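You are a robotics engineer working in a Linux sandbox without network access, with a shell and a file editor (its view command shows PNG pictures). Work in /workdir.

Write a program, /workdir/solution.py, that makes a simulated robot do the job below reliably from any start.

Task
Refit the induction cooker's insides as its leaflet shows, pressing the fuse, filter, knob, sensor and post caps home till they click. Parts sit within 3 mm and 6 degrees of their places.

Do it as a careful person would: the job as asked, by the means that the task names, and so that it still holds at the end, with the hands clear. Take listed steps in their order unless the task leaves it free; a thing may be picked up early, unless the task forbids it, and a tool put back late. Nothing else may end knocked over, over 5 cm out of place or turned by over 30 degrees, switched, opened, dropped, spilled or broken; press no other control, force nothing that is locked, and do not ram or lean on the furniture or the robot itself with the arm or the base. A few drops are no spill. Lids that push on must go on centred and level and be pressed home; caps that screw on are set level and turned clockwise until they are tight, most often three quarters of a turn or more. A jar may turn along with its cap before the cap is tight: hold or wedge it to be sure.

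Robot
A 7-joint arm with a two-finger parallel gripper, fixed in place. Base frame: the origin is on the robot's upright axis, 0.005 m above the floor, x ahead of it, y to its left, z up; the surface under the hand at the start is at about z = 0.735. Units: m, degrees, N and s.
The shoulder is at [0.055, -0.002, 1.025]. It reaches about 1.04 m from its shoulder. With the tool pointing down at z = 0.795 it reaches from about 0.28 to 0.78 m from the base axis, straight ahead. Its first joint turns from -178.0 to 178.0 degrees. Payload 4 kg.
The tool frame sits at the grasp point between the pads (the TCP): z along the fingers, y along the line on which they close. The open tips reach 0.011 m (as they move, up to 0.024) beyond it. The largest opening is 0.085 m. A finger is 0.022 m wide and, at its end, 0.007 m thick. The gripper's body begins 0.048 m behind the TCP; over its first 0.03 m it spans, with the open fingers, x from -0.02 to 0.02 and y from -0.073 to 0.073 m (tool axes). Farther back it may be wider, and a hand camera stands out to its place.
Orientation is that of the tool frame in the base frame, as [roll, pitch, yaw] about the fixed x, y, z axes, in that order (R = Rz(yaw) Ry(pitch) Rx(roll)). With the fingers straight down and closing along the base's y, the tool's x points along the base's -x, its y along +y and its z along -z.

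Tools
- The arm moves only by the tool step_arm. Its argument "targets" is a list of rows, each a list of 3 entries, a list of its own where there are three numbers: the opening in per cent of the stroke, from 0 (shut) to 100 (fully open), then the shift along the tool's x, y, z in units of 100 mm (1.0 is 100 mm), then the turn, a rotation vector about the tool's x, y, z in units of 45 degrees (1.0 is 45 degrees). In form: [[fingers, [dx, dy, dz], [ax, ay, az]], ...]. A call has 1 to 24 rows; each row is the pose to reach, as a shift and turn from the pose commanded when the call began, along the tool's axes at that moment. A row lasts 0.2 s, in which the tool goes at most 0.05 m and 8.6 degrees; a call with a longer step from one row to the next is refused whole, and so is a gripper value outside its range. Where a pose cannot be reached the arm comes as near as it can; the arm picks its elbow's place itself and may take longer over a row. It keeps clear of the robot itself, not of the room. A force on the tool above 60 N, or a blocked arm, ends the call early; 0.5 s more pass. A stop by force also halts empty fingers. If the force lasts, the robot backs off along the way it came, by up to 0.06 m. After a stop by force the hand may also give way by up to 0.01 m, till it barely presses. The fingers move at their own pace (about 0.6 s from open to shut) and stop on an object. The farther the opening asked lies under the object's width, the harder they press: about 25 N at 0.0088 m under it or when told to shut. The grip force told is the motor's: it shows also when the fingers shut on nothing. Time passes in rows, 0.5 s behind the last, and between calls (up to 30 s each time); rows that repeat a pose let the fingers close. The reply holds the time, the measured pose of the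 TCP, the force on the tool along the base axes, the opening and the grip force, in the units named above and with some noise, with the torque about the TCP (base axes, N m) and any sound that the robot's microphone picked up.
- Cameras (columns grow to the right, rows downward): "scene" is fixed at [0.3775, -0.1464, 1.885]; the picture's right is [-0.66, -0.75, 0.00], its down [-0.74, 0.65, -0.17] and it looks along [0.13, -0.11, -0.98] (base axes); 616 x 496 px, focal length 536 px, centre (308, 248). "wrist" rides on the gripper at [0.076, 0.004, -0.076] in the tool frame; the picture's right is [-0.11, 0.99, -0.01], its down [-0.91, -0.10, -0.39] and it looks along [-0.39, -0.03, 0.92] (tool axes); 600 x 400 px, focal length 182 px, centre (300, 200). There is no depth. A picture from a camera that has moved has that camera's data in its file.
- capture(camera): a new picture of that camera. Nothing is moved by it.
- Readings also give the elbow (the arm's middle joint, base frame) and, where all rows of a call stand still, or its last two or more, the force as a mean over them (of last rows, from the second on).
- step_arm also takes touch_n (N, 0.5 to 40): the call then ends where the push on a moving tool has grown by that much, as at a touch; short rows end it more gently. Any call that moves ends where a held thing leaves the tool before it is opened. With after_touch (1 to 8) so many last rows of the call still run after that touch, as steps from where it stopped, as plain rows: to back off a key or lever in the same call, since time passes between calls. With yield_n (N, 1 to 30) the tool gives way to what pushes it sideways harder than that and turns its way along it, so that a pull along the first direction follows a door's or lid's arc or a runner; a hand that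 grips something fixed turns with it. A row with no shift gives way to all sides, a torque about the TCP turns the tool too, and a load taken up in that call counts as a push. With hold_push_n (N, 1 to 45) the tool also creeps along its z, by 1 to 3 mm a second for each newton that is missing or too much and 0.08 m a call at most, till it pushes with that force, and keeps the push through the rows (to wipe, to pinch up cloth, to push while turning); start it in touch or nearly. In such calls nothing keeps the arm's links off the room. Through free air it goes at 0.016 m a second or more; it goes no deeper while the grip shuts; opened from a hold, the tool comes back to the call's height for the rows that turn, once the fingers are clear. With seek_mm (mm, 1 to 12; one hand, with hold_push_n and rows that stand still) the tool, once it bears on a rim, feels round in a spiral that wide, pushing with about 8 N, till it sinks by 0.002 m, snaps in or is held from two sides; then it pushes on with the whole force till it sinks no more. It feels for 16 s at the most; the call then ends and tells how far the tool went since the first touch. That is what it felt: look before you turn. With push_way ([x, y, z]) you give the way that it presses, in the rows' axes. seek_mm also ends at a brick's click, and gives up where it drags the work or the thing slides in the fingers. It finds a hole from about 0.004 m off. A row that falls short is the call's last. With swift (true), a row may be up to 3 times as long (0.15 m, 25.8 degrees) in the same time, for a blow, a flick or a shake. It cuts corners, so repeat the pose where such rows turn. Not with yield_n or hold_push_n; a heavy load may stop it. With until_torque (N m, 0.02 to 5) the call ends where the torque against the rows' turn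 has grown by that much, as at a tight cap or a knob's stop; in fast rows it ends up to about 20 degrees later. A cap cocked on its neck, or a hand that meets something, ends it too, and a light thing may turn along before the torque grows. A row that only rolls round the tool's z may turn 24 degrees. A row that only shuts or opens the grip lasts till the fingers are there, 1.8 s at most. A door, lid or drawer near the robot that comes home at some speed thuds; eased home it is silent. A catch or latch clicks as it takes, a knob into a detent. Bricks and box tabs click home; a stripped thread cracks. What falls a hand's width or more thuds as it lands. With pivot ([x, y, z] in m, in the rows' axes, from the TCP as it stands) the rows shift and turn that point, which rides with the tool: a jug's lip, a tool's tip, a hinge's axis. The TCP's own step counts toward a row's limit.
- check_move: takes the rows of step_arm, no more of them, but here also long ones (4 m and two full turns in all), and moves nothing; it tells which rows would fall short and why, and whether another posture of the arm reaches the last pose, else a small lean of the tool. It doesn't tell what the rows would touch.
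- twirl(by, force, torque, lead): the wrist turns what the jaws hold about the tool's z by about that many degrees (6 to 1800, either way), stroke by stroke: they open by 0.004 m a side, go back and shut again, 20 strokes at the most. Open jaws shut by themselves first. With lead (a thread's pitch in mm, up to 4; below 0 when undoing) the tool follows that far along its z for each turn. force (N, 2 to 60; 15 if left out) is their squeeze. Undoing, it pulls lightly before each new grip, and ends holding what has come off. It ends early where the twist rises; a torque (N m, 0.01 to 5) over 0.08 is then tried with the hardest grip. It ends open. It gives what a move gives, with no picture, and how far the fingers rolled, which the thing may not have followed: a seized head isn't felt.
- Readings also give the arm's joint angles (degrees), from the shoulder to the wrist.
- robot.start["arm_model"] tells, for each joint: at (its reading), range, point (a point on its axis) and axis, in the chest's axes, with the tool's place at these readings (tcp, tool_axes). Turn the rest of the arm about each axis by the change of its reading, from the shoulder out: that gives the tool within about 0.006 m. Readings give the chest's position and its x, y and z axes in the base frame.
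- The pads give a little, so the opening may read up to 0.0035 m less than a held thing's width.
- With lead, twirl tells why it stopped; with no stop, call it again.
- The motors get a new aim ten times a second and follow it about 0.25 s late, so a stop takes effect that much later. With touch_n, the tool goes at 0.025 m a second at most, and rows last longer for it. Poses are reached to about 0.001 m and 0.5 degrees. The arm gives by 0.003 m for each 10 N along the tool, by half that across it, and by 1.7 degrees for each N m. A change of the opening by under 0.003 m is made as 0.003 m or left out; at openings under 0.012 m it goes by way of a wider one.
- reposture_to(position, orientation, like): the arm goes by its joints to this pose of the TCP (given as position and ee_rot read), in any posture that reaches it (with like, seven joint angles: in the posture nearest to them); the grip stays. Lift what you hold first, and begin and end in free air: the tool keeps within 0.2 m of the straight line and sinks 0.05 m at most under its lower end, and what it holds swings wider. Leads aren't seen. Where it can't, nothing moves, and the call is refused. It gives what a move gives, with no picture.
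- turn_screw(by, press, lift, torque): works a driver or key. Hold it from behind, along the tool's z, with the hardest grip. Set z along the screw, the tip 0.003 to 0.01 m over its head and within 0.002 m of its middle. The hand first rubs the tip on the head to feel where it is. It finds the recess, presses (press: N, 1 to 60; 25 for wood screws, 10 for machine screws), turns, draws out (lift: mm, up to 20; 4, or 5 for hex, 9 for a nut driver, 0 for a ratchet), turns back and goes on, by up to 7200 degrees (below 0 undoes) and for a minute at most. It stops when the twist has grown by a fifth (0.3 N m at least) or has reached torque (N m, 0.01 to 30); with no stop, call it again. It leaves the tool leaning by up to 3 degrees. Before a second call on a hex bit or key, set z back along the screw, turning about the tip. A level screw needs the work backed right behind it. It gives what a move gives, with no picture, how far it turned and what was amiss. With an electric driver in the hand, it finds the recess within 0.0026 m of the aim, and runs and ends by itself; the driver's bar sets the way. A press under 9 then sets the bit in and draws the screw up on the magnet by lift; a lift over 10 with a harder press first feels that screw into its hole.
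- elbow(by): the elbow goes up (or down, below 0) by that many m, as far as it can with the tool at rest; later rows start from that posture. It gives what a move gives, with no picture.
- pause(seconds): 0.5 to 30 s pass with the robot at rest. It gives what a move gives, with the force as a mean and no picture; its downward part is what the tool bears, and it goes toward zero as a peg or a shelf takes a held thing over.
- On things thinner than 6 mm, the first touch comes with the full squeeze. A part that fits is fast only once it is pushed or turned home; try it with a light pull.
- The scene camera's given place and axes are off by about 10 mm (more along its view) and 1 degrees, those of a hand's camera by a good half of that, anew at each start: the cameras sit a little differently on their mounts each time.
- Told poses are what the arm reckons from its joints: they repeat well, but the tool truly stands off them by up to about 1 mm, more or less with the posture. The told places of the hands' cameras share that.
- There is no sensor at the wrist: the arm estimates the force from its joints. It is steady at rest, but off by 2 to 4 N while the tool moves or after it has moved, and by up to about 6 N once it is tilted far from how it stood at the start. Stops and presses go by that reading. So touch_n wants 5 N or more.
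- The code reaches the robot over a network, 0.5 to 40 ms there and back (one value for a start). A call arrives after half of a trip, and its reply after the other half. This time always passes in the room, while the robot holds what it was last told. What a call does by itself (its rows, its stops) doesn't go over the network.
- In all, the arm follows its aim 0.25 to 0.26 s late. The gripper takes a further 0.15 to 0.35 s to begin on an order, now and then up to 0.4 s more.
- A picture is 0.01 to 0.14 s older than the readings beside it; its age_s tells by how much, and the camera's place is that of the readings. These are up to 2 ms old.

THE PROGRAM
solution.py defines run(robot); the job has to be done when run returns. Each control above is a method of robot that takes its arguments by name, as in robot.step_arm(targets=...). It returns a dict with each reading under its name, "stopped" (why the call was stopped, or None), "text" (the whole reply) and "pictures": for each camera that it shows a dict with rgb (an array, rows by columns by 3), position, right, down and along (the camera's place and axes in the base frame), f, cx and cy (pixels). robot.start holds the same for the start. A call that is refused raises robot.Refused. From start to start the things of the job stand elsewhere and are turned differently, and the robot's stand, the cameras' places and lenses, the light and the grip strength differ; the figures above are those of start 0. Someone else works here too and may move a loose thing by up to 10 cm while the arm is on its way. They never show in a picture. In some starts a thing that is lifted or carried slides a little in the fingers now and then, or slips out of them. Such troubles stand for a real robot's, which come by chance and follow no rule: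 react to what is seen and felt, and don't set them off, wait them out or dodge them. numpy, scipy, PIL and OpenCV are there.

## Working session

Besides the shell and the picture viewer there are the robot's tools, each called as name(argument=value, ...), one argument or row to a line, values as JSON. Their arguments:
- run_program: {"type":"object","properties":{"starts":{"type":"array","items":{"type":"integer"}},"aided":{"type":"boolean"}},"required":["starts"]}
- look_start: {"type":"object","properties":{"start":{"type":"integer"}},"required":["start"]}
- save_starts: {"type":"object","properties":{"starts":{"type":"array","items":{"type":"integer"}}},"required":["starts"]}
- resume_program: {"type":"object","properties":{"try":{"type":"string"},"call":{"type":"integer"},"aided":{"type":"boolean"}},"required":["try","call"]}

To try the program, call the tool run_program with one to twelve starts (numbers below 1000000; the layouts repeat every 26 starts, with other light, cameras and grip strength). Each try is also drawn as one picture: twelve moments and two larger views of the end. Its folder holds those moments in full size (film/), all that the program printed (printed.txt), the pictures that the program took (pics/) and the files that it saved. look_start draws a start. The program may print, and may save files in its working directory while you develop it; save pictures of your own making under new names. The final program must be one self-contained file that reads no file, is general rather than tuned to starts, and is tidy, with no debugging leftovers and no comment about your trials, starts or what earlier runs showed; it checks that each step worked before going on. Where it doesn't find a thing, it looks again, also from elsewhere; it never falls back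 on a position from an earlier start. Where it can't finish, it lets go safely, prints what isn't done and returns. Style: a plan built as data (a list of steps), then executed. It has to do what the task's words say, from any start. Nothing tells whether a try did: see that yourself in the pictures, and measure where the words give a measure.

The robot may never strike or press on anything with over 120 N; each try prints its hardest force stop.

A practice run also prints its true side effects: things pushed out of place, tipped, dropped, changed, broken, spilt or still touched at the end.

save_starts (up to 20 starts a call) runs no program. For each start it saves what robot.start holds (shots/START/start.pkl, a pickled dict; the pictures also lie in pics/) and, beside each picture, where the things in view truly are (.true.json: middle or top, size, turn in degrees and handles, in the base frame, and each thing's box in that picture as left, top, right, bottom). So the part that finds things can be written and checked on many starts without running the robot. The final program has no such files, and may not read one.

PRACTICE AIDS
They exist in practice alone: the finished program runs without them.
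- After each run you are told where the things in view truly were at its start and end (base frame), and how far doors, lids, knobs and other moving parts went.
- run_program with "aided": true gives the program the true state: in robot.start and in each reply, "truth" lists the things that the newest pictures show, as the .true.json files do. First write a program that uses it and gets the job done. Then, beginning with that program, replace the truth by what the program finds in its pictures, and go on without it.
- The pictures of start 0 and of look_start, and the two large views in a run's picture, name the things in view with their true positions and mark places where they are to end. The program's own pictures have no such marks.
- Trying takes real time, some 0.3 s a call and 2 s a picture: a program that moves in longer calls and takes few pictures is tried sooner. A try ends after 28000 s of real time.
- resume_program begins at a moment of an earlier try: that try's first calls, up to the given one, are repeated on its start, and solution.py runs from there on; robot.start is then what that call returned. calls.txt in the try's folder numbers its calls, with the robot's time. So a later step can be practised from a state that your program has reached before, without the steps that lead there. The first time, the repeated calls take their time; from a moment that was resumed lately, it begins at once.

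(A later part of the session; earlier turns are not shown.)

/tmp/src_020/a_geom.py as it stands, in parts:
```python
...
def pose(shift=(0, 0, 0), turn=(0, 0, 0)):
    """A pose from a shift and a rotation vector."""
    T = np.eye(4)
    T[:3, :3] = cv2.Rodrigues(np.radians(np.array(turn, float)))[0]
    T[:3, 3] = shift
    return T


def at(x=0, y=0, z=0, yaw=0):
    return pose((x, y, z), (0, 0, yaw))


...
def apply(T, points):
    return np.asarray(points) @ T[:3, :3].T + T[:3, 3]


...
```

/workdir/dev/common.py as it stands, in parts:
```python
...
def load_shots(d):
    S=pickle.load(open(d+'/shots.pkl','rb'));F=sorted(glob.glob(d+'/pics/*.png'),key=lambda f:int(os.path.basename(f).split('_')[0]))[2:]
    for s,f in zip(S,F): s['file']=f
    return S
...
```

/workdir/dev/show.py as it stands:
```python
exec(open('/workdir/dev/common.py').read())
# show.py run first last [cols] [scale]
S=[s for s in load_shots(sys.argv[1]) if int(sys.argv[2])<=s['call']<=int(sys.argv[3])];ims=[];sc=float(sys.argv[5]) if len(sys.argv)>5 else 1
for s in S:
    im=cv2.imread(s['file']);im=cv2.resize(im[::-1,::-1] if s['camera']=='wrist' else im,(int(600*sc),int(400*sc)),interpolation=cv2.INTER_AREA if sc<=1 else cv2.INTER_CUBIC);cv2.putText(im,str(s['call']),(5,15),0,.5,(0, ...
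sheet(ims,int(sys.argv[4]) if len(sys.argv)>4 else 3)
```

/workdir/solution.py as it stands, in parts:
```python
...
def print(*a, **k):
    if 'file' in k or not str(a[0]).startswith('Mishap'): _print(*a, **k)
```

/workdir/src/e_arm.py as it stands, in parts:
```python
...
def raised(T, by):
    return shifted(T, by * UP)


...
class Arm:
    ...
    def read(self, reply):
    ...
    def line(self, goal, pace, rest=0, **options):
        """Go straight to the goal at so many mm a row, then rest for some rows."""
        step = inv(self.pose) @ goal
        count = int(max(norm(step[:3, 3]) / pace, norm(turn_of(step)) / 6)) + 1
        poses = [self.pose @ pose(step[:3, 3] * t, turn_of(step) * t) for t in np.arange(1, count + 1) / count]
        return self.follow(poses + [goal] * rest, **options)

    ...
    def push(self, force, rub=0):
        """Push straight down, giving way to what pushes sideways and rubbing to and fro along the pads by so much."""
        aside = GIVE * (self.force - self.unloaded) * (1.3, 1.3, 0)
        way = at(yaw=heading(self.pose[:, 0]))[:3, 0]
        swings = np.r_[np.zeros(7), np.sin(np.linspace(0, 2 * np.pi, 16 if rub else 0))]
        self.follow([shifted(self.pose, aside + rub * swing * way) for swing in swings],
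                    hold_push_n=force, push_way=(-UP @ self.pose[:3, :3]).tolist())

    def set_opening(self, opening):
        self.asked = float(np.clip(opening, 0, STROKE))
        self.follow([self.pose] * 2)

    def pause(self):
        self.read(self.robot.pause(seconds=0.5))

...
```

View /workdir/v/a.png

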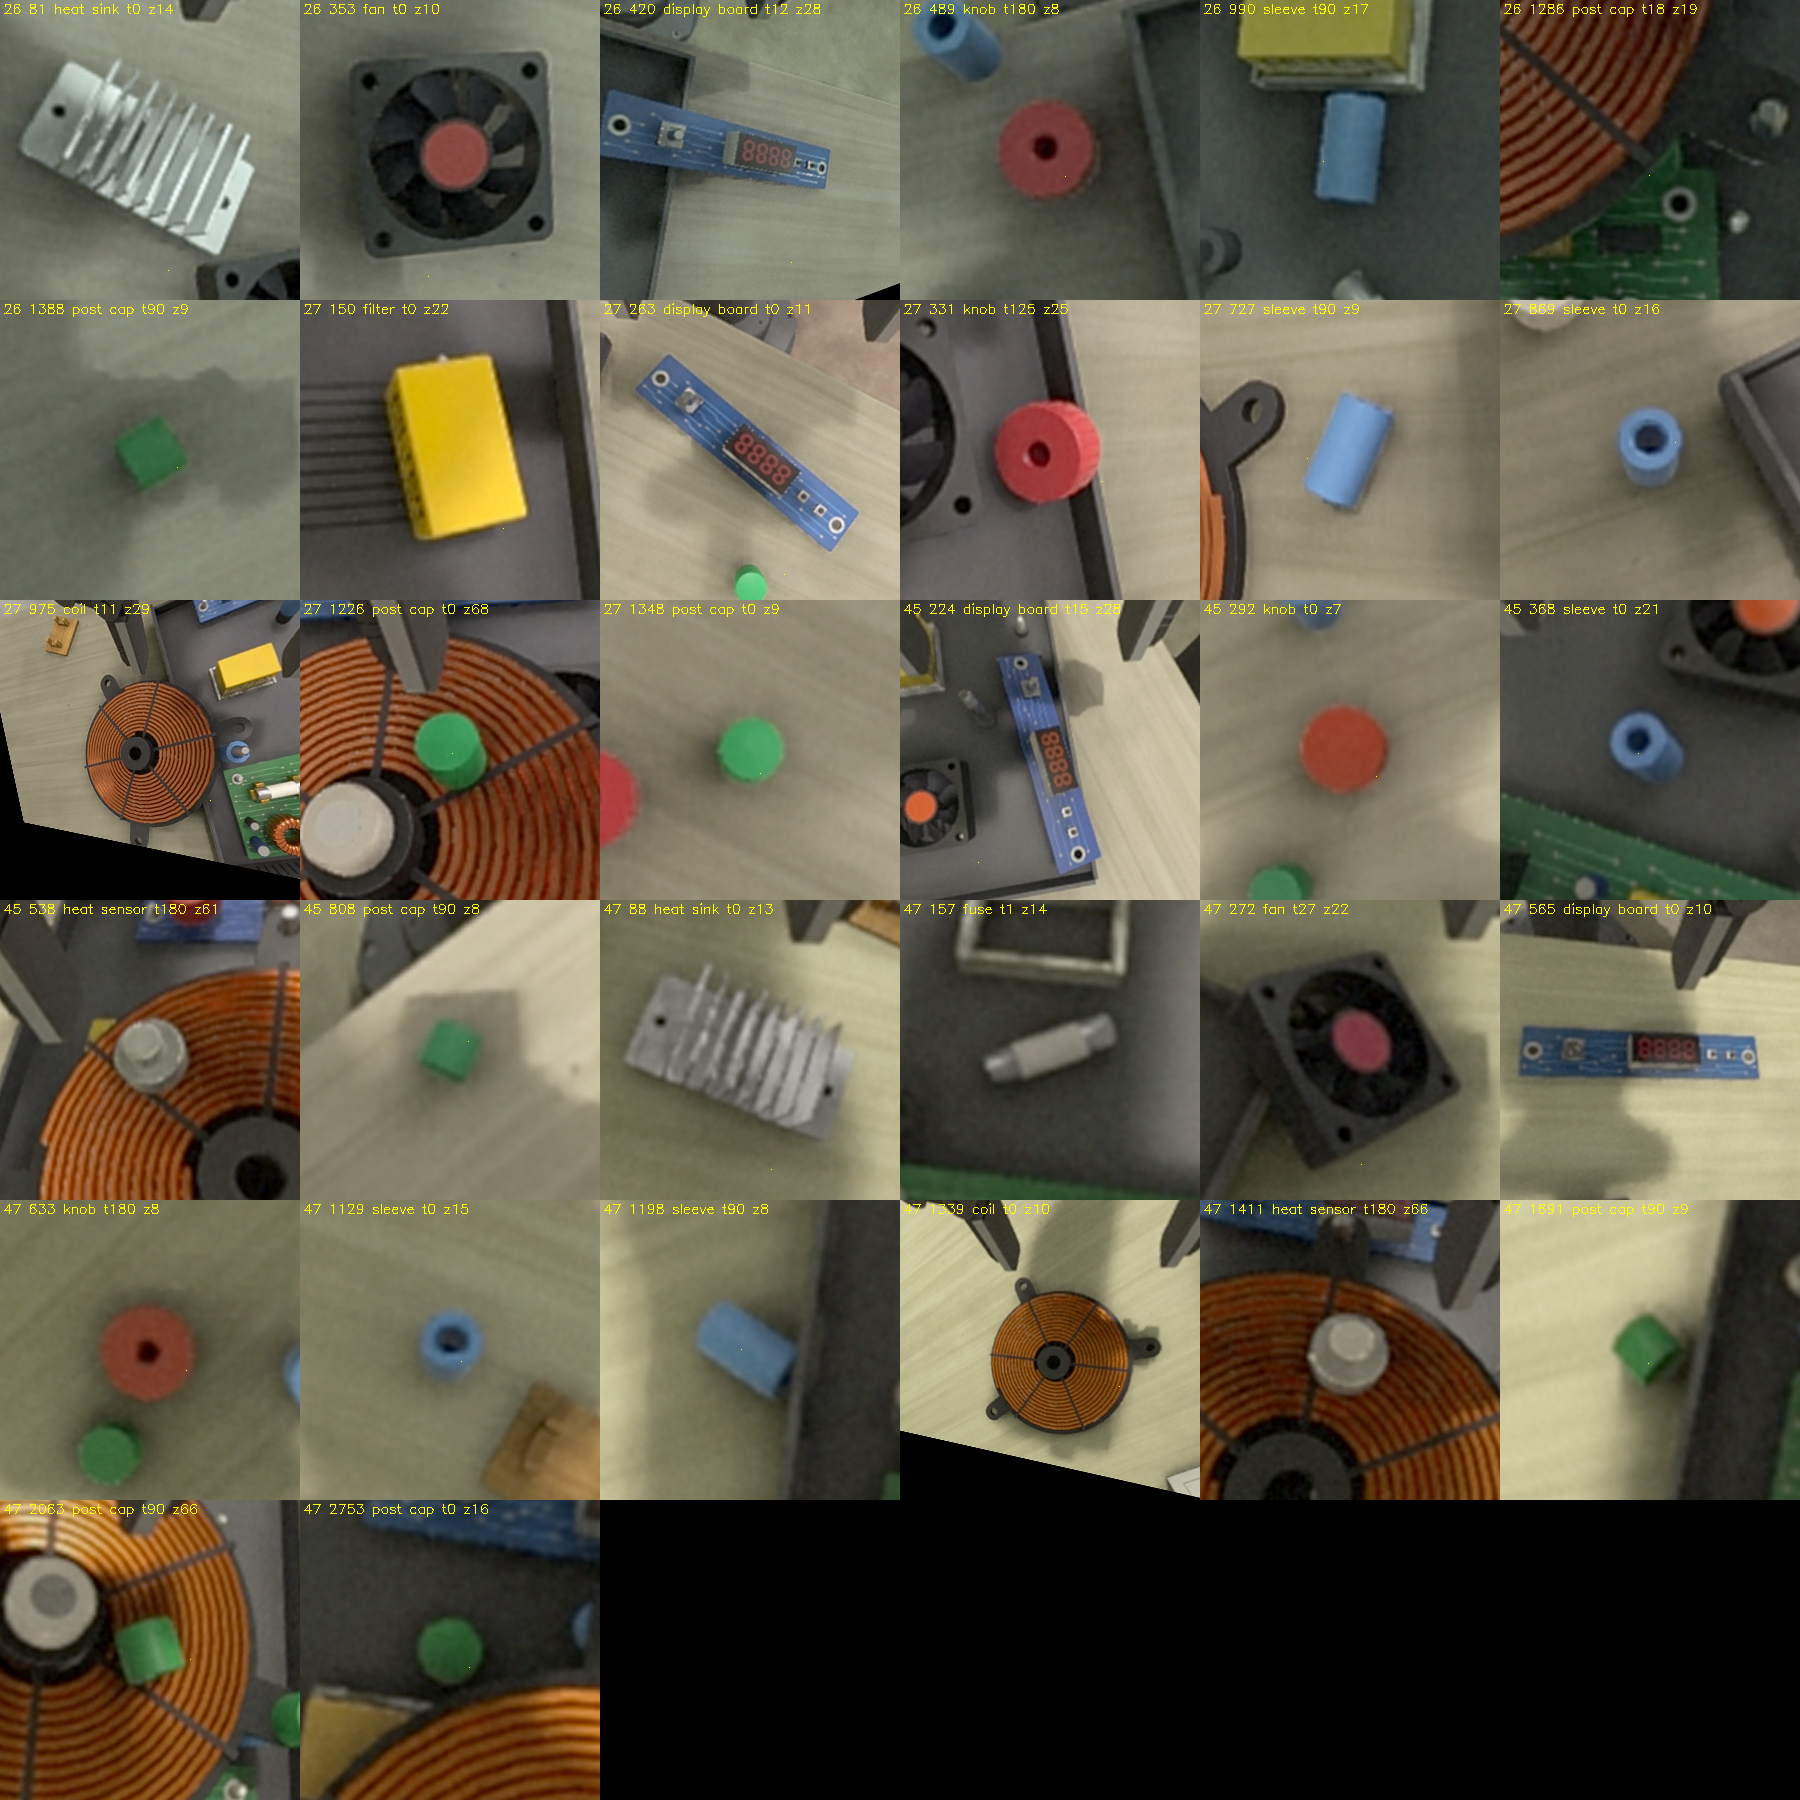

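```bash
cd /workdir && export OMP_NUM_THREADS=1 && awk '/===== fuse/{p=1} p' runs/023_start26/log.txt | head -24 | cut -c1-230; python3 dev/show.py runs/023_start26 150 182 3; python3 - <<'E'
exec(open('/workdir/dev/common.py').read())
for s in load_shots('runs/023_start26'):
    if 120<s['call']<185: print(s['call'],[(o['name'][-5:],o['centre'],o['yaw'],o['tilt']) for o in s['truth'] if o['name'] in('power board','ceramic fuse')])
E
awk '$1>=140 && $1<=172' runs/023_start26/joints.txt | grep -v pause
```

```text
[128 46] ===== fuse
[134 47] inspect [1.4  0.78 0.62] [-1.06  1.01 -4.5 ] [ 0. -0.  1.] 
[134 50] hold 118.917 14 ((np.float64(10.329145854851859), np.float64(20.32914585485186), 0), array([ -4.66, 725.27, 769.74,  84.28,  -1.  ,  -9.95]))
[137 50] track [786.33 -60.14 747.02] 0.743
[140 50] track [786.2  -58.95 749.37] 0.730
[143 50] track [786.18 -58.69 749.76] 0.720
[144 50] width 10.500 10.329
[152 50] held -0.541 0.317 0.528 0.540 10.500 (array([-0.18,  0.74, -1.03]), 17)
[152 50] cooker [ 0.37 -0.31 -0.01] -0.015 0.633
[155 50] held -0.936 2.897 0.518 0.540 10.500 (array([0.1 , 0.2 , 0.14]), 17)
[155 51] cooker [-0.1  -0.16  0.  ] 0.009 0.602
[158 51]    >> step_arm {'touch_n': 8} stopped in row 10:  {}
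[159 51] lowered [0.41 0.06 4.64] -0.400
[160 51]    >> step_arm {'hold_push_n': 14} None {'heard': 'snap'}
[160 51] rubbed [ 0.51 -0.14  0.84] [-7.5  4.2 14.9]
[165 51] cooker [-0.17  0.14  0.27] 0.023 0.514
[165 51] seated [-0.04  0.16  0.03] 4.725 0.596 0.251 0.226
[167 51]    >> step_arm {} None {'heard': 'pop'}
[169 51] cooker [ 0.23 -0.2  -0.02] -0.003 0.462
[169 51] seated [ 0.01 -0.   -0.  ] 4.292 0.584 0.151 0.041
[172 51] cooker [ 0.16 -0.11  0.09] -0.000 0.492
[172 51] seated [-0.01  0.02  0.  ] 2.668 0.662 0.147 0.066
[172 51] TROUBLE the fuse does not sit in its place
[176 51] cooker [-0.15 -0.08 -0.22] 0.013 0.471
128 [('board', [0.548, -0.402, 0.765], -131.0, 0), (' fuse', [0.786, -0.06, 0.749], -100.0, 0)]
134 [('board', [0.548, -0.402, 0.765], -131.0, 0), (' fuse', [0.786, -0.06, 0.749], -100.0, 0)]
137 [('board', [0.548, -0.402, 0.765], -131.0, 0), (' fuse', [0.786, -0.06, 0.749], -100.0, 0)]
140 [('board', [0.548, -0.402, 0.765], -131.0, 0), (' fuse', [0.786, -0.06, 0.749], -100.0, 0)]
143 [('board', [0.548, -0.402, 0.765], -131.0, 0), (' fuse', [0.786, -0.06, 0.749], -100.0, 0)]
146 [('board', [0.548, -0.402, 0.765], -131.0, 0), (' fuse', [0.786, -0.06, 0.749], -101.0, 0)]
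152 [('board', [0.548, -0.402, 0.765], -131.0, 0), (' fuse', [0.494, -0.436, 0.818], 49.0, 17)]
155 [('board', [0.548, -0.402, 0.765], -131.0, 0), (' fuse', [0.495, -0.437, 0.777], 49.0, 17)]
165 [('board', [0.549, -0.4, 0.778], -131.0, 7), (' fuse', [0.495, -0.436, 0.787], 49.0, 17)]
169 [('board', [0.555, -0.418, 0.774], -117.0, 14), (' fuse', [0.491, -0.381, 0.824], 135.0, 26)]
172 [('board', [0.555, -0.418, 0.774], -117.0, 14), (' fuse', [0.471, -0.408, 0.823], -155.0, 26)]
176 [('board', [0.555, -0.418, 0.774], -117.0, 14), (' fuse', [0.495, -0.399, 0.749], -171.0, 151)]
179 [('board', [0.555, -0.418, 0.774], -117.0, 14), (' fuse', [0.495, -0.399, 0.749], -171.0, 151)]
182 [('board', [0.555, -0.418, 0.774], -117.0, 14), (' fuse', [0.495, -0.399, 0.749], -171.0, 151)]
141 step_arm [-14.9, 72.8, -38.2, 39.8, 39.4, 68.5, 69.5] [0.7837, -0.0581, 0.7698]
144 step_arm [-14.9, 72.8, -38.2, 39.8, 39.4, 68.4, 69.5] [0.7837, -0.0586, 0.7702]
147 step_arm [-14.9, 72.2, -38.2, 39.7, 39.2, 69.1, 69.7] [0.7837, -0.0585, 0.7775]
148 step_arm [-14.0, 68.5, -38.6, 35.6, 37.3, 75.9, 71.6] [0.7839, -0.0578, 0.8405]
149 step_arm [-37.8, 53.2, -18.8, 63.8, 17.1, 56.6, -25.8] [0.639, -0.3164, 0.8433]
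150 step_arm [-45.7, 45.2, 0.9, 79.2, -3.3, 45.6, -82.4] [0.4917, -0.4342, 0.8395]
153 step_arm [-46.6, 48.9, -0.3, 80.6, -3.0, 40.6, -82.8] [0.4919, -0.4349, 0.7967]
156 step_arm [-46.8, 49.3, -0.5, 80.4, -2.9, 40.4, -82.2] [0.4919, -0.4362, 0.7941]
158 step_arm [-46.6, 49.7, -0.3, 80.7, -3.1, 39.7, -82.2] [0.4927, -0.4354, 0.7882]
160 step_arm [-46.5, 50.1, -0.1, 81.0, -3.3, 38.8, -82.0] [0.4928, -0.4356, 0.7844]
161 step_arm [-46.4, 50.0, -0.1, 81.1, -3.3, 38.7, -82.0] [0.4928, -0.4355, 0.7843]
162 step_arm [-46.3, 50.1, 0.1, 81.2, -3.3, 38.7, -82.1] [0.4926, -0.4353, 0.7833]
163 step_arm [-46.1, 47.8, 0.3, 80.8, -3.6, 41.1, -82.2] [0.4929, -0.4335, 0.8067]
166 step_arm [-45.9, 45.2, 0.8, 78.9, -3.6, 46.1, -82.0] [0.4916, -0.4346, 0.8407]
167 step_arm [-56.9, 42.2, -18.8, 90.9, 21.0, 37.8, -16.8] [0.4634, -0.4058, 0.8329]
170 step_arm [-71.8, 58.7, -45.0, 68.3, 30.0, 61.5, 56.5] [0.4856, -0.4424, 0.8322]
```

View /workdir/v/a.png

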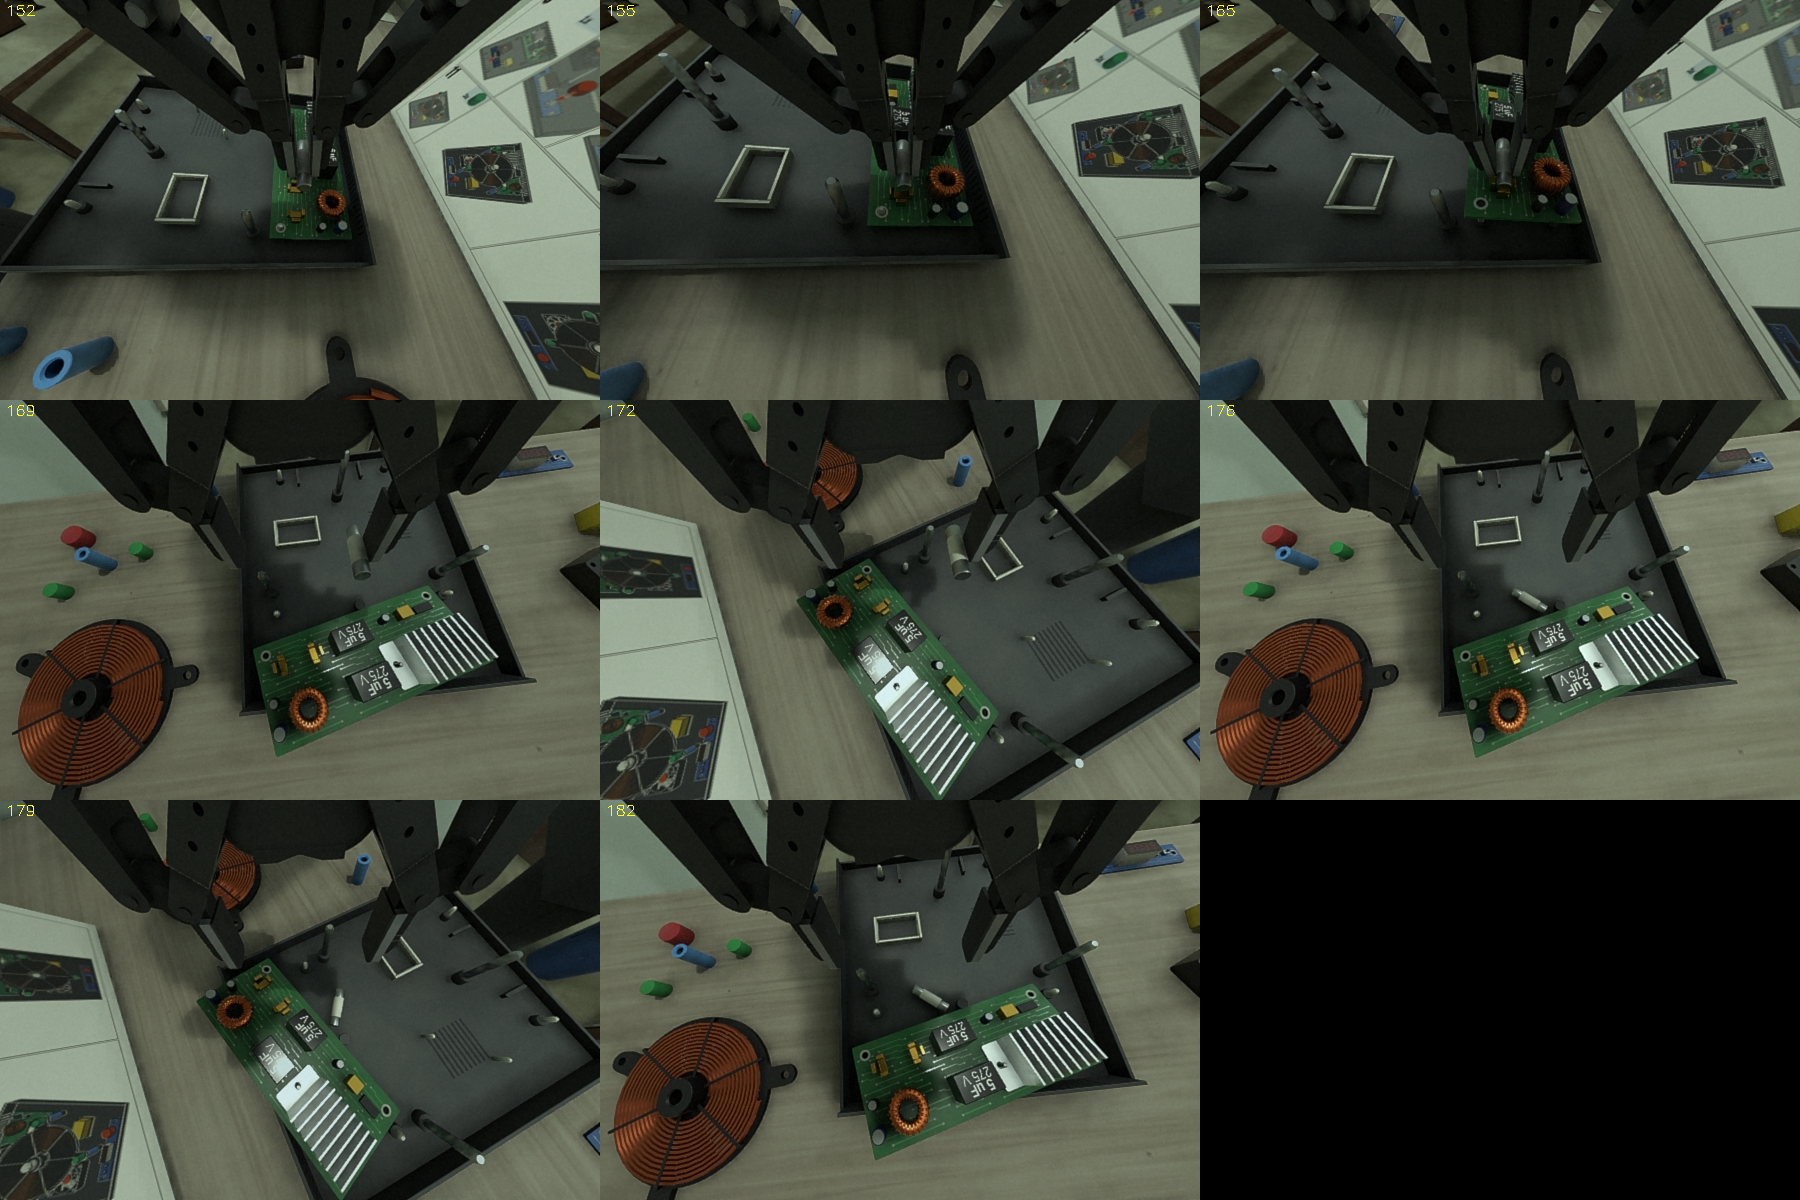

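```bash
cd /workdir && for d in runs/01[0-9]_* runs/02[0-3]_*; do [ -f $d/log.txt ] && awk -v d=$d '/=====/{s=$4 $5} /width/{h=1} /seated|pressing/{h=0} (h&&/snap/)||/pop/{print d,s,$1,$5,$6,$NF}' $d/log.txt; done; cat > solution.py <<'E'
import numpy as np
def run(robot):
    def show(tag,r):
        p=robot.capture(camera='wrist')
        print(tag,r['position'],r['gripper_width'],r['finger_force'],r['wrist_force'],r.get('heard'),r.get('stopped'),[(o['centre'],o['tilt']) for o in p['truth'] if o['name'] in('power board','ceramic fuse')])
    show('start',robot.start)
    o=100*20.33/85
    show('open',robot.step_arm(targets=[[o,[0,0,0],[0,0,0]]]*2))
    for k in range(3): show('up',robot.step_arm(targets=[[o,[0,0,-.04],[0,0,0]]]*2))
    show('wait',robot.pause(seconds=10))
    show('wait',robot.pause(seconds=20))
E
```

```text
runs/010_start12 fuse [118 {'hold_push_n': 15} 'snap'}
runs/010_start3 fuse [111 {'touch_n': 8} 'snap'}
runs/010_start3 filter [157 {'hold_push_n': 25} 'snap'}
runs/010_start3 knob [258 {'hold_push_n': 25} 'snap'}
runs/010_start3 heatsensor [416 {'touch_n': 8} 'snap'}
runs/010_start3 heatsensor [427 {} None 'pop'}
runs/010_start4 knob [282 {'hold_push_n': 25} 'snap'}
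runs/010_start4 heatsensor [440 {'hold_push_n': 25} 'snap'}
runs/010_start4 postcap [554 {'hold_push_n': 15} 'snap'}
runs/010_start6 fuse [114 {'hold_push_n': 15} 'snap'}
runs/010_start6 filter [175 {'hold_push_n': 15} 'snap'}
runs/010_start6 knob [279 {'hold_push_n': 44} 'snap'}
runs/010_start6 knob [283 {} None 'pop'}
runs/010_start6 heatsensor [442 {'hold_push_n': 35} 'snap'}
runs/010_start6 postcap [480 {'hold_push_n': 35} 'snap'}
runs/013_start11 fuse [124 {'hold_push_n': 10} 'snap'}
runs/013_start11 filter [158 {'touch_n': 8} 'snap'}
runs/013_start11 heatsensor [440 {'touch_n': 8} 'snap'}
runs/013_start12 fuse [124 {'hold_push_n': 10} 'snap'}
runs/013_start23 fuse [134 {'hold_push_n': 10} 'snap'}
runs/013_start23 heatsensor [504 {'touch_n': 8} 'snap'}
runs/016_start10 fuse [143 {'hold_push_n': 14} 'snap'}
runs/016_start13 fuse [124 {'hold_push_n': 14} 'snap'}
runs/016_start2 heatsensor [520 {'touch_n': 8} 'snap'}
runs/016_start24 fuse [188 {'hold_push_n': 14} 'snap'}
runs/016_start24 heatsensor [520 {'touch_n': 8} 'snap'}
runs/016_start5 fuse [125 {'hold_push_n': 14} 'snap'}
runs/017_start0 fuse [123 {'hold_push_n': 14} 'snap'}
runs/017_start0 postcap [535 {'touch_n': 8} 'snap'}
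runs/017_start1 filter [168 {'touch_n': 8} 'snap'}
runs/017_start3 fuse [121 {'touch_n': 8} 'snap'}
runs/017_start4 fuse [125 {'hold_push_n': 14} 'snap'}
runs/017_start6 fuse [124 {'hold_push_n': 14} 'snap'}
runs/017_start7 fuse [157 {'hold_push_n': 14} 'snap'}
runs/017_start8 fuse [154 {'hold_push_n': 14} 'snap'}
runs/018_start1 fuse [308 {'hold_push_n': 14} 'snap'}
runs/018_start1 filter [342 {'touch_n': 8} 'snap'}
runs/018_start1 heatsensor [629 {'hold_push_n': 14} 'snap'}
runs/018_start13 fuse [124 {'hold_push_n': 14} 'snap'}
runs/018_start14 fuse [124 {'hold_push_n': 14} 'snap'}
runs/018_start15 fuse [128 {'touch_n': 8} 'snap'}
runs/018_start16 fuse [146 {'touch_n': 8} 'snap'}
runs/018_start4 fuse [125 {'hold_push_n': 14} 'snap'}
runs/018_start4 postcap [718 {'touch_n': 8} 'snap'}
runs/018_start9 fuse [123 {'hold_push_n': 14} 'snap'}
runs/018_start9 heatsensor [462 {'touch_n': 8} 'snap'}
runs/018_start9 postcap [494 {'touch_n': 8} 'snap'}
runs/018_start9 postcap [529 {'touch_n': 8} 'snap'}
runs/018_start9 postcap [563 {'touch_n': 8} 'snap'}
runs/019_start18 fuse [150 {'hold_push_n': 14} 'snap'}
runs/019_start19 fuse [120 {'hold_push_n': 14} 'snap'}
runs/019_start22 fuse [150 {'hold_push_n': 14} 'snap'}
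runs/020_start25 fuse [125 {'hold_push_n': 14} 'snap'}
runs/020_start32 fuse [120 {'touch_n': 8} 'snap'}
runs/020_start32 filter [155 {'touch_n': 8} 'snap'}
runs/020_start43 fuse [135 {'touch_n': 8} 'snap'}
runs/020_start43 postcap [501 {'touch_n': 8} 'snap'}
runs/020_start44 heatsensor [471 {'hold_push_n': 14} 'snap'}
runs/020_start46 fuse [121 {'hold_push_n': 14} 'snap'}
runs/020_start46 postcap [499 {'touch_n': 8} 'snap'}
runs/020_start46 postcap [532 {'touch_n': 8} 'snap'}
runs/020_start47 fuse [125 {'hold_push_n': 14} 'snap'}
runs/020_start47 heatsensor [458 {'touch_n': 8} 'snap'}
runs/020_start48 heatsensor [472 {'hold_push_n': 14} 'snap'}
runs/022_start47 heatsensor [460 {'touch_n': 8} 'snap'}
runs/023_start26 fuse [160 {'hold_push_n': 14} 'snap'}
runs/023_start26 fuse [167 {} None 'pop'}
runs/023_start27 fuse [122 {'hold_push_n': 14} 'snap'}
runs/023_start27 heatsensor [1200 {'hold_push_n': 14} 'snap'}
runs/023_start45 fuse [120 {'hold_push_n': 14} 'snap'}
runs/023_start45 heatsensor [740 {'touch_n': 8} 'snap'}
runs/023_start47 fuse [201 {'hold_push_n': 14} 'snap'}
```

resume_program(
  try="023_start26",
  call=161,
  aided=true,
)

```text
start 26: the program ran to its end; ended at 321 s after 13 calls; force stops 0; side effects: wc fuse is still touched; wc fuse does not stay where it was left; wc board does not stay where it was left; picture: runs/024_start26/film.png
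truly, at the start (base frame, m): cooker chassis middle [0.476, -0.34, 0.768], turned -131.0 degrees; power board middle [0.776, -0.272, 0.75], turned -131.0 degrees; heat sink middle [0.624, -0.158, 0.749], turned 41.0 degrees; cooling fan middle [0.71, -0.165, 0.745], turned 71.0 degrees; display board middle [0.559, -0.072, 0.746], turned -129.0 degrees; induction coil middle [0.387, -0.653, 0.745], turned 39.0 degrees; blue sleeve middle [0.304, -0.433, 0.75], turned 13.0 degrees; blue sleeve middle [0.264, -0.387, 0.75], turned -106.0 degrees; blue sleeve middle [0.251, -0.553, 0.75], turned 167.0 degrees; ceramic fuse middle [0.786, -0.06, 0.749], turned -100.0 degrees; mains filter middle [0.682, -0.093, 0.748], turned 33.0 degrees; red dial knob middle [0.191, -0.557, 0.743], turned -71.0 degrees; heat sensor middle [0.729, 0.078, 0.745], turned 133.0 degrees; green post cap middle [0.314, -0.793, 0.743], turned -67.0 degrees; green post cap middle [0.242, -0.612, 0.743], turned 168.0 degrees; green post cap middle [0.273, -0.511, 0.743], turned 155.0 degrees
truly, at the end (base frame, m): cooker chassis middle [0.477, -0.34, 0.768], turned -131.0 degrees; power board middle [0.548, -0.401, 0.77], turned -131.0 degrees; heat sink middle [0.596, -0.372, 0.769], turned -131.0 degrees; cooling fan middle [0.711, -0.165, 0.745], turned 71.0 degrees; display board middle [0.559, -0.072, 0.746], turned -129.0 degrees; induction coil middle [0.387, -0.653, 0.745], turned 39.0 degrees; blue sleeve middle [0.304, -0.433, 0.75], turned 13.0 degrees; blue sleeve middle [0.251, -0.553, 0.75], turned 167.0 degrees; ceramic fuse middle [0.494, -0.436, 0.772], turned 49.0 degrees; mains filter middle [0.682, -0.093, 0.748], turned 33.0 degrees; red dial knob middle [0.191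, -0.557, 0.743], turned -71.0 degrees; heat sensor middle [0.729, 0.078, 0.745], turned 133.0 degrees; green post cap middle [0.314, -0.793, 0.743], turned -67.0 degrees; green post cap middle [0.242, -0.612, 0.743], turned 168.0 degrees; green post cap middle [0.273, -0.511, 0.743], turned 155.0 degrees; cooker leaflet middle [0.721, -0.635, 0.873], turned -127.0 degrees
start [0.4926, -0.4355, 0.7842] 0.0105 92.0 [-4.1, 1.2, 8.1] None None [([0.549, -0.402, 0.765], 0), ([0.495, -0.438, 0.763], 18)]
open [0.4924, -0.4355, 0.7832] 0.0216 0.0 [-3.4, -0.1, -1.9] None None [([0.548, -0.402, 0.765], 0), ([0.495, -0.437, 0.764], 17)]
up [0.4915, -0.4346, 0.783] 0.0216 0.1 [-0.6, -1.4, -1.8] None None [([0.548, -0.401, 0.765], 0), ([0.494, -0.437, 0.764], 18)]
up [0.4914, -0.4347, 0.7863] 0.0212 0.0 [0.7, -2.7, -3.6] None None [([0.548, -0.401, 0.767], 1), ([0.494, -0.437, 0.767], 18)]
up [0.4918, -0.4347, 0.7894] 0.0212 0.1 [2.6, -3.1, -4.6] None None [([0.548, -0.401, 0.769], 2), ([0.494, -0.437, 0.77], 18)]
wait [0.4917, -0.4347, 0.7898] 0.0212 0.0 [2.2, -3.0, -3.9] None None [([0.548, -0.401, 0.769], 2), ([0.494, -0.437, 0.771], 17)]
wait [0.4912, -0.4341, 0.7908] 0.0212 0.2 [0.9, -1.1, -1.3] None None [([0.548, -0.401, 0.77], 3), ([0.494, -0.436, 0.772], 17)]
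```

```bash
cd /workdir && cat > solution.py <<'E'
import numpy as np
def run(robot):
    def show(tag,r):
        p=robot.capture(camera='wrist')
        print(tag,r['position'],r['gripper_width'],r['finger_force'],r['wrist_force'],r.get('heard'),r.get('stopped'),[(o['centre'],o['tilt']) for o in p['truth'] if o['name'] in('power board','ceramic fuse')])
    o=100*20.33/85
    def go(o,dz=0,n=2): return robot.step_arm(targets=[[o,[0,0,dz/100*(k+1)/n],[0,0,0]] for k in range(n)])
    r=go(o);print(r['text'][:900])
    show('up',go(o,-9,3))
    show('down',go(o,8,3))
    show('shut',go(0))
    show('open',go(o))
    show('up',go(o,-12,3))
E
```

```text
(no output)
```

resume_program(
  try="023_start26",
  call=161,
  aided=true,
)

```text
start 26: the program ran to its end; ended at 294 s after 11 calls; force stops 0; side effects: wc fuse is still touched; picture: runs/025_start26/film.png
truly, at the start (base frame, m): cooker chassis middle [0.476, -0.34, 0.768], turned -131.0 degrees; power board middle [0.776, -0.272, 0.75], turned -131.0 degrees; heat sink middle [0.624, -0.158, 0.749], turned 41.0 degrees; cooling fan middle [0.71, -0.165, 0.745], turned 71.0 degrees; display board middle [0.559, -0.072, 0.746], turned -129.0 degrees; induction coil middle [0.387, -0.653, 0.745], turned 39.0 degrees; blue sleeve middle [0.304, -0.433, 0.75], turned 13.0 degrees; blue sleeve middle [0.264, -0.387, 0.75], turned -106.0 degrees; blue sleeve middle [0.251, -0.553, 0.75], turned 167.0 degrees; ceramic fuse middle [0.786, -0.06, 0.749], turned -100.0 degrees; mains filter middle [0.682, -0.093, 0.748], turned 33.0 degrees; red dial knob middle [0.191, -0.557, 0.743], turned -71.0 degrees; heat sensor middle [0.729, 0.078, 0.745], turned 133.0 degrees; green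 post cap middle [0.314, -0.793, 0.743], turned -67.0 degrees; green post cap middle [0.242, -0.612, 0.743], turned 168.0 degrees; green post cap middle [0.273, -0.511, 0.743], turned 155.0 degrees
truly, at the end (base frame, m): cooker chassis middle [0.477, -0.34, 0.768], turned -131.0 degrees; power board middle [0.547, -0.401, 0.77], turned -131.0 degrees; heat sink middle [0.596, -0.372, 0.769], turned -132.0 degrees; cooling fan middle [0.711, -0.165, 0.745], turned 71.0 degrees; display board middle [0.559, -0.072, 0.746], turned -129.0 degrees; induction coil middle [0.387, -0.653, 0.745], turned 39.0 degrees; blue sleeve middle [0.304, -0.433, 0.75], turned 13.0 degrees; blue sleeve middle [0.251, -0.553, 0.75], turned 167.0 degrees; ceramic fuse middle [0.493, -0.436, 0.772], turned 49.0 degrees; mains filter middle [0.682, -0.093, 0.748], turned 33.0 degrees; red dial knob middle [0.191, -0.557, 0.743], turned -71.0 degrees; heat sensor middle [0.729, 0.078, 0.745], turned 133.0 degrees; green post cap middle [0.314, -0.793, 0.743], turned -67.0 degrees; green post cap middle [0.242, -0.612, 0.743], turned 168.0 degrees; green post cap middle [0.273, -0.511, 0.743], turned 155.0 degrees; cooker leaflet middle [0.721, -0.635, 0.873], turned -127.0 degrees
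time_s: 286.6
position: [0.4925, -0.4354, 0.783]
ee_rot: [-169.8, 1.0, -130.7]
wrist_force: [-3.7, 0.6, -2.1]
mean force: [-3.3, 0.17, -0.75]
moment: [-0.28, -0.46, 0.19]
gripper_width: 0.0216
finger_force: 0.1
joint angles: [-46.3, 50.1, 0.1, 81.2, -3.3, 38.7, -82.1]
elbow: [0.2788, -0.2372, 1.295]
joints allow a turn about the tool's z of: [130.0, -300.0]
chest position: [0.0001, -0.0001, 1.0249]
chest axes: [[1.0, 0.0, 0.0], [0.0, 1.0, 0.0], [0.0, 0.0, 1.0]]
up [0.4913, -0.4348, 0.7864] 0.0212 0.1 [1.0, -2.0, -5.2] None None [([0.548, -0.401, 0.768], 1), ([0.494, -0.437, 0.767], 18)]
down [0.4913, -0.435, 0.7826] 0.0216 0.0 [-2.2, 0.8, 4.4] None None [([0.547, -0.401, 0.765], 0), ([0.494, -0.437, 0.764], 17)]
shut [0.4918, -0.4354, 0.7842] 0.0105 92.0 [-1.7, -0.6, 3.7] None None [([0.548, -0.402, 0.765], 0), ([0.494, -0.438, 0.763], 18)]
open [0.4916, -0.435, 0.7832] 0.0216 0.1 [-1.3, -1.4, -2.9] None None [([0.547, -0.401, 0.765], 0), ([0.494, -0.437, 0.764], 17)]
up [0.491, -0.4341, 0.7917] 0.0216 0.0 [0.7, -0.5, -4.5] None None [([0.547, -0.401, 0.77], 3), ([0.493, -0.436, 0.772], 17)]
```

```bash
cd /workdir && sed -n '144,177p' runs/023_start26/calls.txt | tr '\n' ';'; python3 - <<'E'
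exec(open('/workdir/dev/common.py').read())
for s in load_shots('runs/023_start26'):
    if 140<s['call']<175: print(s['call'],[apply(inv(s['tool']),np.array(o['centre'])*1000) for o in s['truth'] if o['name'] in('ceramic fuse')])
E
cat > solution.py <<'E'
import numpy as np
def run(robot):
    def show(tag,r):
        p=robot.capture(camera='wrist')
        print(tag,r['time_s'],r['position'],r['gripper_width'],r['wrist_force'],r.get('heard'),r.get('stopped'),[(o['centre'],o['tilt']) for o in p['truth'] if o['name'] in('ceramic fuse')])
    o=100*20.33/85
    def go(o,dz=0,n=2): return robot.step_arm(targets=[[o,[0,0,dz/100*(k+1)/n],[0,0,0]] for k in range(n)])
    show('open',go(o))
    show('up',go(o,-12,3))
E
```

```text
144 255.1 s step_arm;145 256.2 s pause;146 256.2 s capture;147 257.1 s step_arm;148 258.8 s step_arm;149 264.1 s step_arm;150 268.5 s step_arm;151 269.5 s pause;152 269.5 s capture;153 272.0 s step_arm;154 273.1 s pause;155 273.1 s capture;156 274.2 s step_arm;157 275.2 s pause;158 277.7 s step_arm;159 278.8 s pause;160 283.9 s step_arm;161 284.8 s step_arm;162 286.6 s step_arm;163 288.1 s step_arm;164 289.2 s pause;165 289.2 s capture;166 290.6 s step_arm;167 294.7 s step_arm;168 295.7 s pause;169 295.8 s capture;170 299.6 s step_arm;171 300.6 s pause;172 300.6 s capture;173 301.9 s pause;174 305.4 s step_arm;175 306.5 s pause;176 306.5 s capture;177 310.3 s step_arm;143 [array([-1.31, -0.11, 21.44])]
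146 [array([-1.23, -0.23, 21.42])]
152 [array([ 0.31,  0.91, 21.48])]
155 [array([ 0.1 ,  0.22, 20.79])]
165 [array([ 0.96,  0.38, 19.94])]
169 [array([ -0.29, -36.96,   9.27])]
172 [array([ -0.76, -37.25,   9.44])]
```

resume_program(
  try="023_start26",
  call=159,
  aided=true,
)

```text
start 26: the program ran to its end; ended at 282 s after 4 calls; force stops 0; side effects: the hand isn't clear of wc board; picture: runs/026_start26/film.png
truly, at the start (base frame, m): cooker chassis middle [0.476, -0.34, 0.768], turned -131.0 degrees; power board middle [0.776, -0.272, 0.75], turned -131.0 degrees; heat sink middle [0.624, -0.158, 0.749], turned 41.0 degrees; cooling fan middle [0.71, -0.165, 0.745], turned 71.0 degrees; display board middle [0.559, -0.072, 0.746], turned -129.0 degrees; induction coil middle [0.387, -0.653, 0.745], turned 39.0 degrees; blue sleeve middle [0.304, -0.433, 0.75], turned 13.0 degrees; blue sleeve middle [0.264, -0.387, 0.75], turned -106.0 degrees; blue sleeve middle [0.251, -0.553, 0.75], turned 167.0 degrees; ceramic fuse middle [0.786, -0.06, 0.749], turned -100.0 degrees; mains filter middle [0.682, -0.093, 0.748], turned 33.0 degrees; red dial knob middle [0.191, -0.557, 0.743], turned -71.0 degrees; heat sensor middle [0.729, 0.078, 0.745], turned 133.0 degrees; green post cap middle [0.314, -0.793, 0.743], turned -67.0 degrees; green post cap middle [0.242, -0.612, 0.743], turned 168.0 degrees; green post cap middle [0.273, -0.511, 0.743], turned 155.0 degrees
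truly, at the end (base frame, m): cooker chassis middle [0.477, -0.34, 0.768], turned -131.0 degrees; power board middle [0.549, -0.402, 0.765], turned -131.0 degrees; heat sink middle [0.597, -0.372, 0.767], turned -131.0 degrees; cooling fan middle [0.711, -0.165, 0.745], turned 71.0 degrees; display board middle [0.559, -0.072, 0.746], turned -129.0 degrees; induction coil middle [0.387, -0.653, 0.745], turned 39.0 degrees; blue sleeve middle [0.304, -0.433, 0.75], turned 13.0 degrees; blue sleeve middle [0.251, -0.553, 0.75], turned 167.0 degrees; ceramic fuse middle [0.5, -0.435, 0.765], turned 45.0 degrees; mains filter middle [0.682, -0.093, 0.748], turned 33.0 degrees; red dial knob middle [0.191, -0.557, 0.743], turned -71.0 degrees; heat sensor middle [0.729, 0.078, 0.745], turned 133.0 degrees; green post cap middle [0.314, -0.793, 0.743], turned -67.0 degrees; green post cap middle [0.242, -0.612, 0.743], turned 168.0 degrees; green post cap middle [0.273, -0.511, 0.743], turned 155.0 degrees; cooker leaflet middle [0.721, -0.635, 0.873], turned -127.0 degrees
open 281.0 [0.4929, -0.4356, 0.7883] 0.0199 [-0.5, -0.2, -0.2] None None [([0.5, -0.435, 0.765], 42)]
up 282.2 [0.4907, -0.4338, 0.8006] 0.0199 [0.3, 0.5, 0.5] None None [([0.5, -0.435, 0.765], 42)]
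```

```bash
cd /workdir && cat > solution.py <<'E'
import numpy as np
def run(robot):
    def show(tag,r):
        p=robot.capture(camera='wrist')
        print(tag,r['position'],r['gripper_width'],r['wrist_force'],r.get('heard'),r.get('stopped'),[(o['centre'],o['tilt']) for o in p['truth'] if o['name'] in('ceramic fuse')])
    o=100*20.33/85
    def go(o,d=(0,0,0),n=3): return robot.step_arm(targets=[[o,list(np.array(d)/100*(k+1)/n),[0,0,0]] for k in range(n)])
    show('open',go(o))
    show('y+',go(o,(0,4,0)))
    show('y-',go(o,(0,-8,0)))
    show('y0',go(o,(0,4,0)))
    show('up',go(o,(0,0,-8)))
    show('down',go(o,(0,0,6)))
    show('x+',go(o,(4,0,0)))
    show('x-',go(o,(-8,0,0)))
    show('x0',go(o,(4,0,0)))
    show('up',go(o,(0,0,-8)))
    show('down',go(o,(0,0,6)))
    show('wide',go(o*1.6))
    show('up',go(o*1.6,(0,0,-10)))
E
```

```text
(no output)
```

resume_program(
  try="023_start26",
  call=161,
  aided=true,
)

```text
start 26: the program ran to its end; ended at 302 s after 26 calls; force stops 0; side effects: the hand isn't clear of wc board; picture: runs/027_start26/film.png
truly, at the start (base frame, m): cooker chassis middle [0.476, -0.34, 0.768], turned -131.0 degrees; power board middle [0.776, -0.272, 0.75], turned -131.0 degrees; heat sink middle [0.624, -0.158, 0.749], turned 41.0 degrees; cooling fan middle [0.71, -0.165, 0.745], turned 71.0 degrees; display board middle [0.559, -0.072, 0.746], turned -129.0 degrees; induction coil middle [0.387, -0.653, 0.745], turned 39.0 degrees; blue sleeve middle [0.304, -0.433, 0.75], turned 13.0 degrees; blue sleeve middle [0.264, -0.387, 0.75], turned -106.0 degrees; blue sleeve middle [0.251, -0.553, 0.75], turned 167.0 degrees; ceramic fuse middle [0.786, -0.06, 0.749], turned -100.0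 degrees; mains filter middle [0.682, -0.093, 0.748], turned 33.0 degrees; red dial knob middle [0.191, -0.557, 0.743], turned -71.0 degrees; heat sensor middle [0.729, 0.078, 0.745], turned 133.0 degrees; green post cap middle [0.314, -0.793, 0.743], turned -67.0 degrees; green post cap middle [0.242, -0.612, 0.743], turned 168.0 degrees; green post cap middle [0.273, -0.511, 0.743], turned 155.0 degrees
truly, at the end (base frame, m): cooker chassis middle [0.477, -0.34, 0.768], turned -131.0 degrees; power board middle [0.552, -0.405, 0.77], turned -130.0 degrees; heat sink middle [0.6, -0.374, 0.769], turned -130.0 degrees; cooling fan middle [0.711, -0.165, 0.745], turned 71.0 degrees; display board middle [0.559, -0.072, 0.746], turned -129.0 degrees; induction coil middle [0.387, -0.653, 0.745], turned 39.0 degrees; blue sleeve middle [0.304, -0.433, 0.75], turned 13.0 degrees; blue sleeve middle [0.251, -0.553, 0.75], turned 167.0 degrees; ceramic fuse middle [0.499, -0.441, 0.771], turned 50.0 degrees; mains filter middle [0.682, -0.093, 0.748], turned 33.0 degrees; red dial knob middle [0.191, -0.557, 0.743], turned -71.0 degrees; heat sensor middle [0.729, 0.078, 0.745], turned 133.0 degrees; green post cap middle [0.314, -0.793, 0.743], turned -67.0 degrees; green post cap middle [0.242, -0.612, 0.743], turned 168.0 degrees; green post cap middle [0.273, -0.511, 0.743], turned 155.0 degrees; cooker leaflet middle [0.721, -0.635, 0.873], turned -127.0 degrees
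open [0.4925, -0.4354, 0.7831] 0.0216 [-3.7, 0.6, -2.1] None None [([0.495, -0.437, 0.764], 17)]
y+ [0.4914, -0.4345, 0.7828] 0.0216 [-0.1, -1.3, 2.5] None None [([0.494, -0.437, 0.763], 18)]
y- [0.4928, -0.4358, 0.7828] 0.0216 [-7.5, 6.2, 4.9] None None [([0.495, -0.438, 0.763], 17)]
y0 [0.4926, -0.4357, 0.7827] 0.0216 [-2.8, 2.7, 2.9] None None [([0.495, -0.438, 0.763], 18)]
up [0.4913, -0.4347, 0.7847] 0.0212 [2.3, -4.0, -4.6] None None [([0.494, -0.437, 0.765], 18)]
down [0.4914, -0.4351, 0.7828] 0.0212 [0.9, -2.5, 2.6] None None [([0.494, -0.437, 0.763], 18)]
x+ [0.4915, -0.4353, 0.7828] 0.0216 [2.5, 1.6, 3.1] None None [([0.494, -0.437, 0.763], 17)]
x- [0.492, -0.4344, 0.7828] 0.0216 [-1.9, -5.3, 3.4] None None [([0.495, -0.437, 0.763], 17)]
x0 [0.492, -0.4344, 0.7828] 0.0216 [0.7, -3.1, 3.2] None None [([0.495, -0.437, 0.763], 17)]
up [0.4915, -0.4346, 0.7862] 0.0212 [3.0, -5.5, -5.0] None None [([0.494, -0.437, 0.767], 17)]
down [0.4912, -0.435, 0.7832] 0.0212 [1.6, -3.1, 0.8] None None [([0.494, -0.437, 0.764], 17)]
wide [0.4882, -0.4325, 0.7806] 0.0328 [-3.7, 1.1, -1.4] None None [([0.495, -0.438, 0.764], 18)]
up [0.4889, -0.4329, 0.7925] 0.0328 [-0.8, 0.3, -0.3] None None [([0.499, -0.441, 0.771], 20)]
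```

```bash
cd /workdir && cat > /tmp/body.py <<'E'

def test(F, b, arm):
    T0 = arm.pose.copy()
    def fuse():
        p = F.robot.capture(camera='wrist')
        return [np.array(o['centre']) * 1000 for o in p['truth'] if o['name'] == 'ceramic fuse'][0]
    for dx in (0, -.6, -.9, -1.2, -1.5, -1.8):
        arm.asked = 20.3; arm.line(T0 @ at(dx + 1), 1, rest=1); arm.line(T0 @ at(dx), 1, rest=2)
        arm.set_opening(0)
        arm.push(8, rub=1.5 * (dx == -1.8)); arm.line(T0 @ at(dx), 1, rest=2)
        a = fuse(); rel = apply(inv(arm.pose), a)
        arm.set_opening(24); arm.line(raised(arm.pose, 6), 2, rest=2); up = fuse()[2] - a[2]
        print(dx, rel, up)
        if up > 3: break
E
python3 dev/mk.py runs/023_start26 143 /tmp/body.py; grep -h "hold .* 14 " runs/01[6-9]*/log.txt runs/02[0-3]*/log.txt | sed 's/np.float64//g' | awk -F'[(),]+' '{printf "%.1f:%s ", $2, ($3+0>14||$3==" ")?$5:$3}'
```

```text
10.4: 0 10.4: 0 0.0: 0.0: 10.4:[-60.58 9.1:[-84.07 9.3:[ -36.24 10.1:[-17.84 9.4:[-12.43 10.1:[-22.08 10.1:[ -8.18 9.5:[-10.04 0.0: 0.0: 0.0: 9.5:[-35.79 0.0: 10.1:[  3.77 9.1:[-20.48 9.9:[-14.28 8.9:[-56.44 9.9:[-16.89 9.5:[-10.15 10.2:[  3.79 9.9:[-90.   9.9:[ -14.78 9.9:[-14.36 9.8:[ -14.76 10.3: 0 0.0: 10.4: 42 9.1: 30 9.9: 30 9.9: 30 
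```

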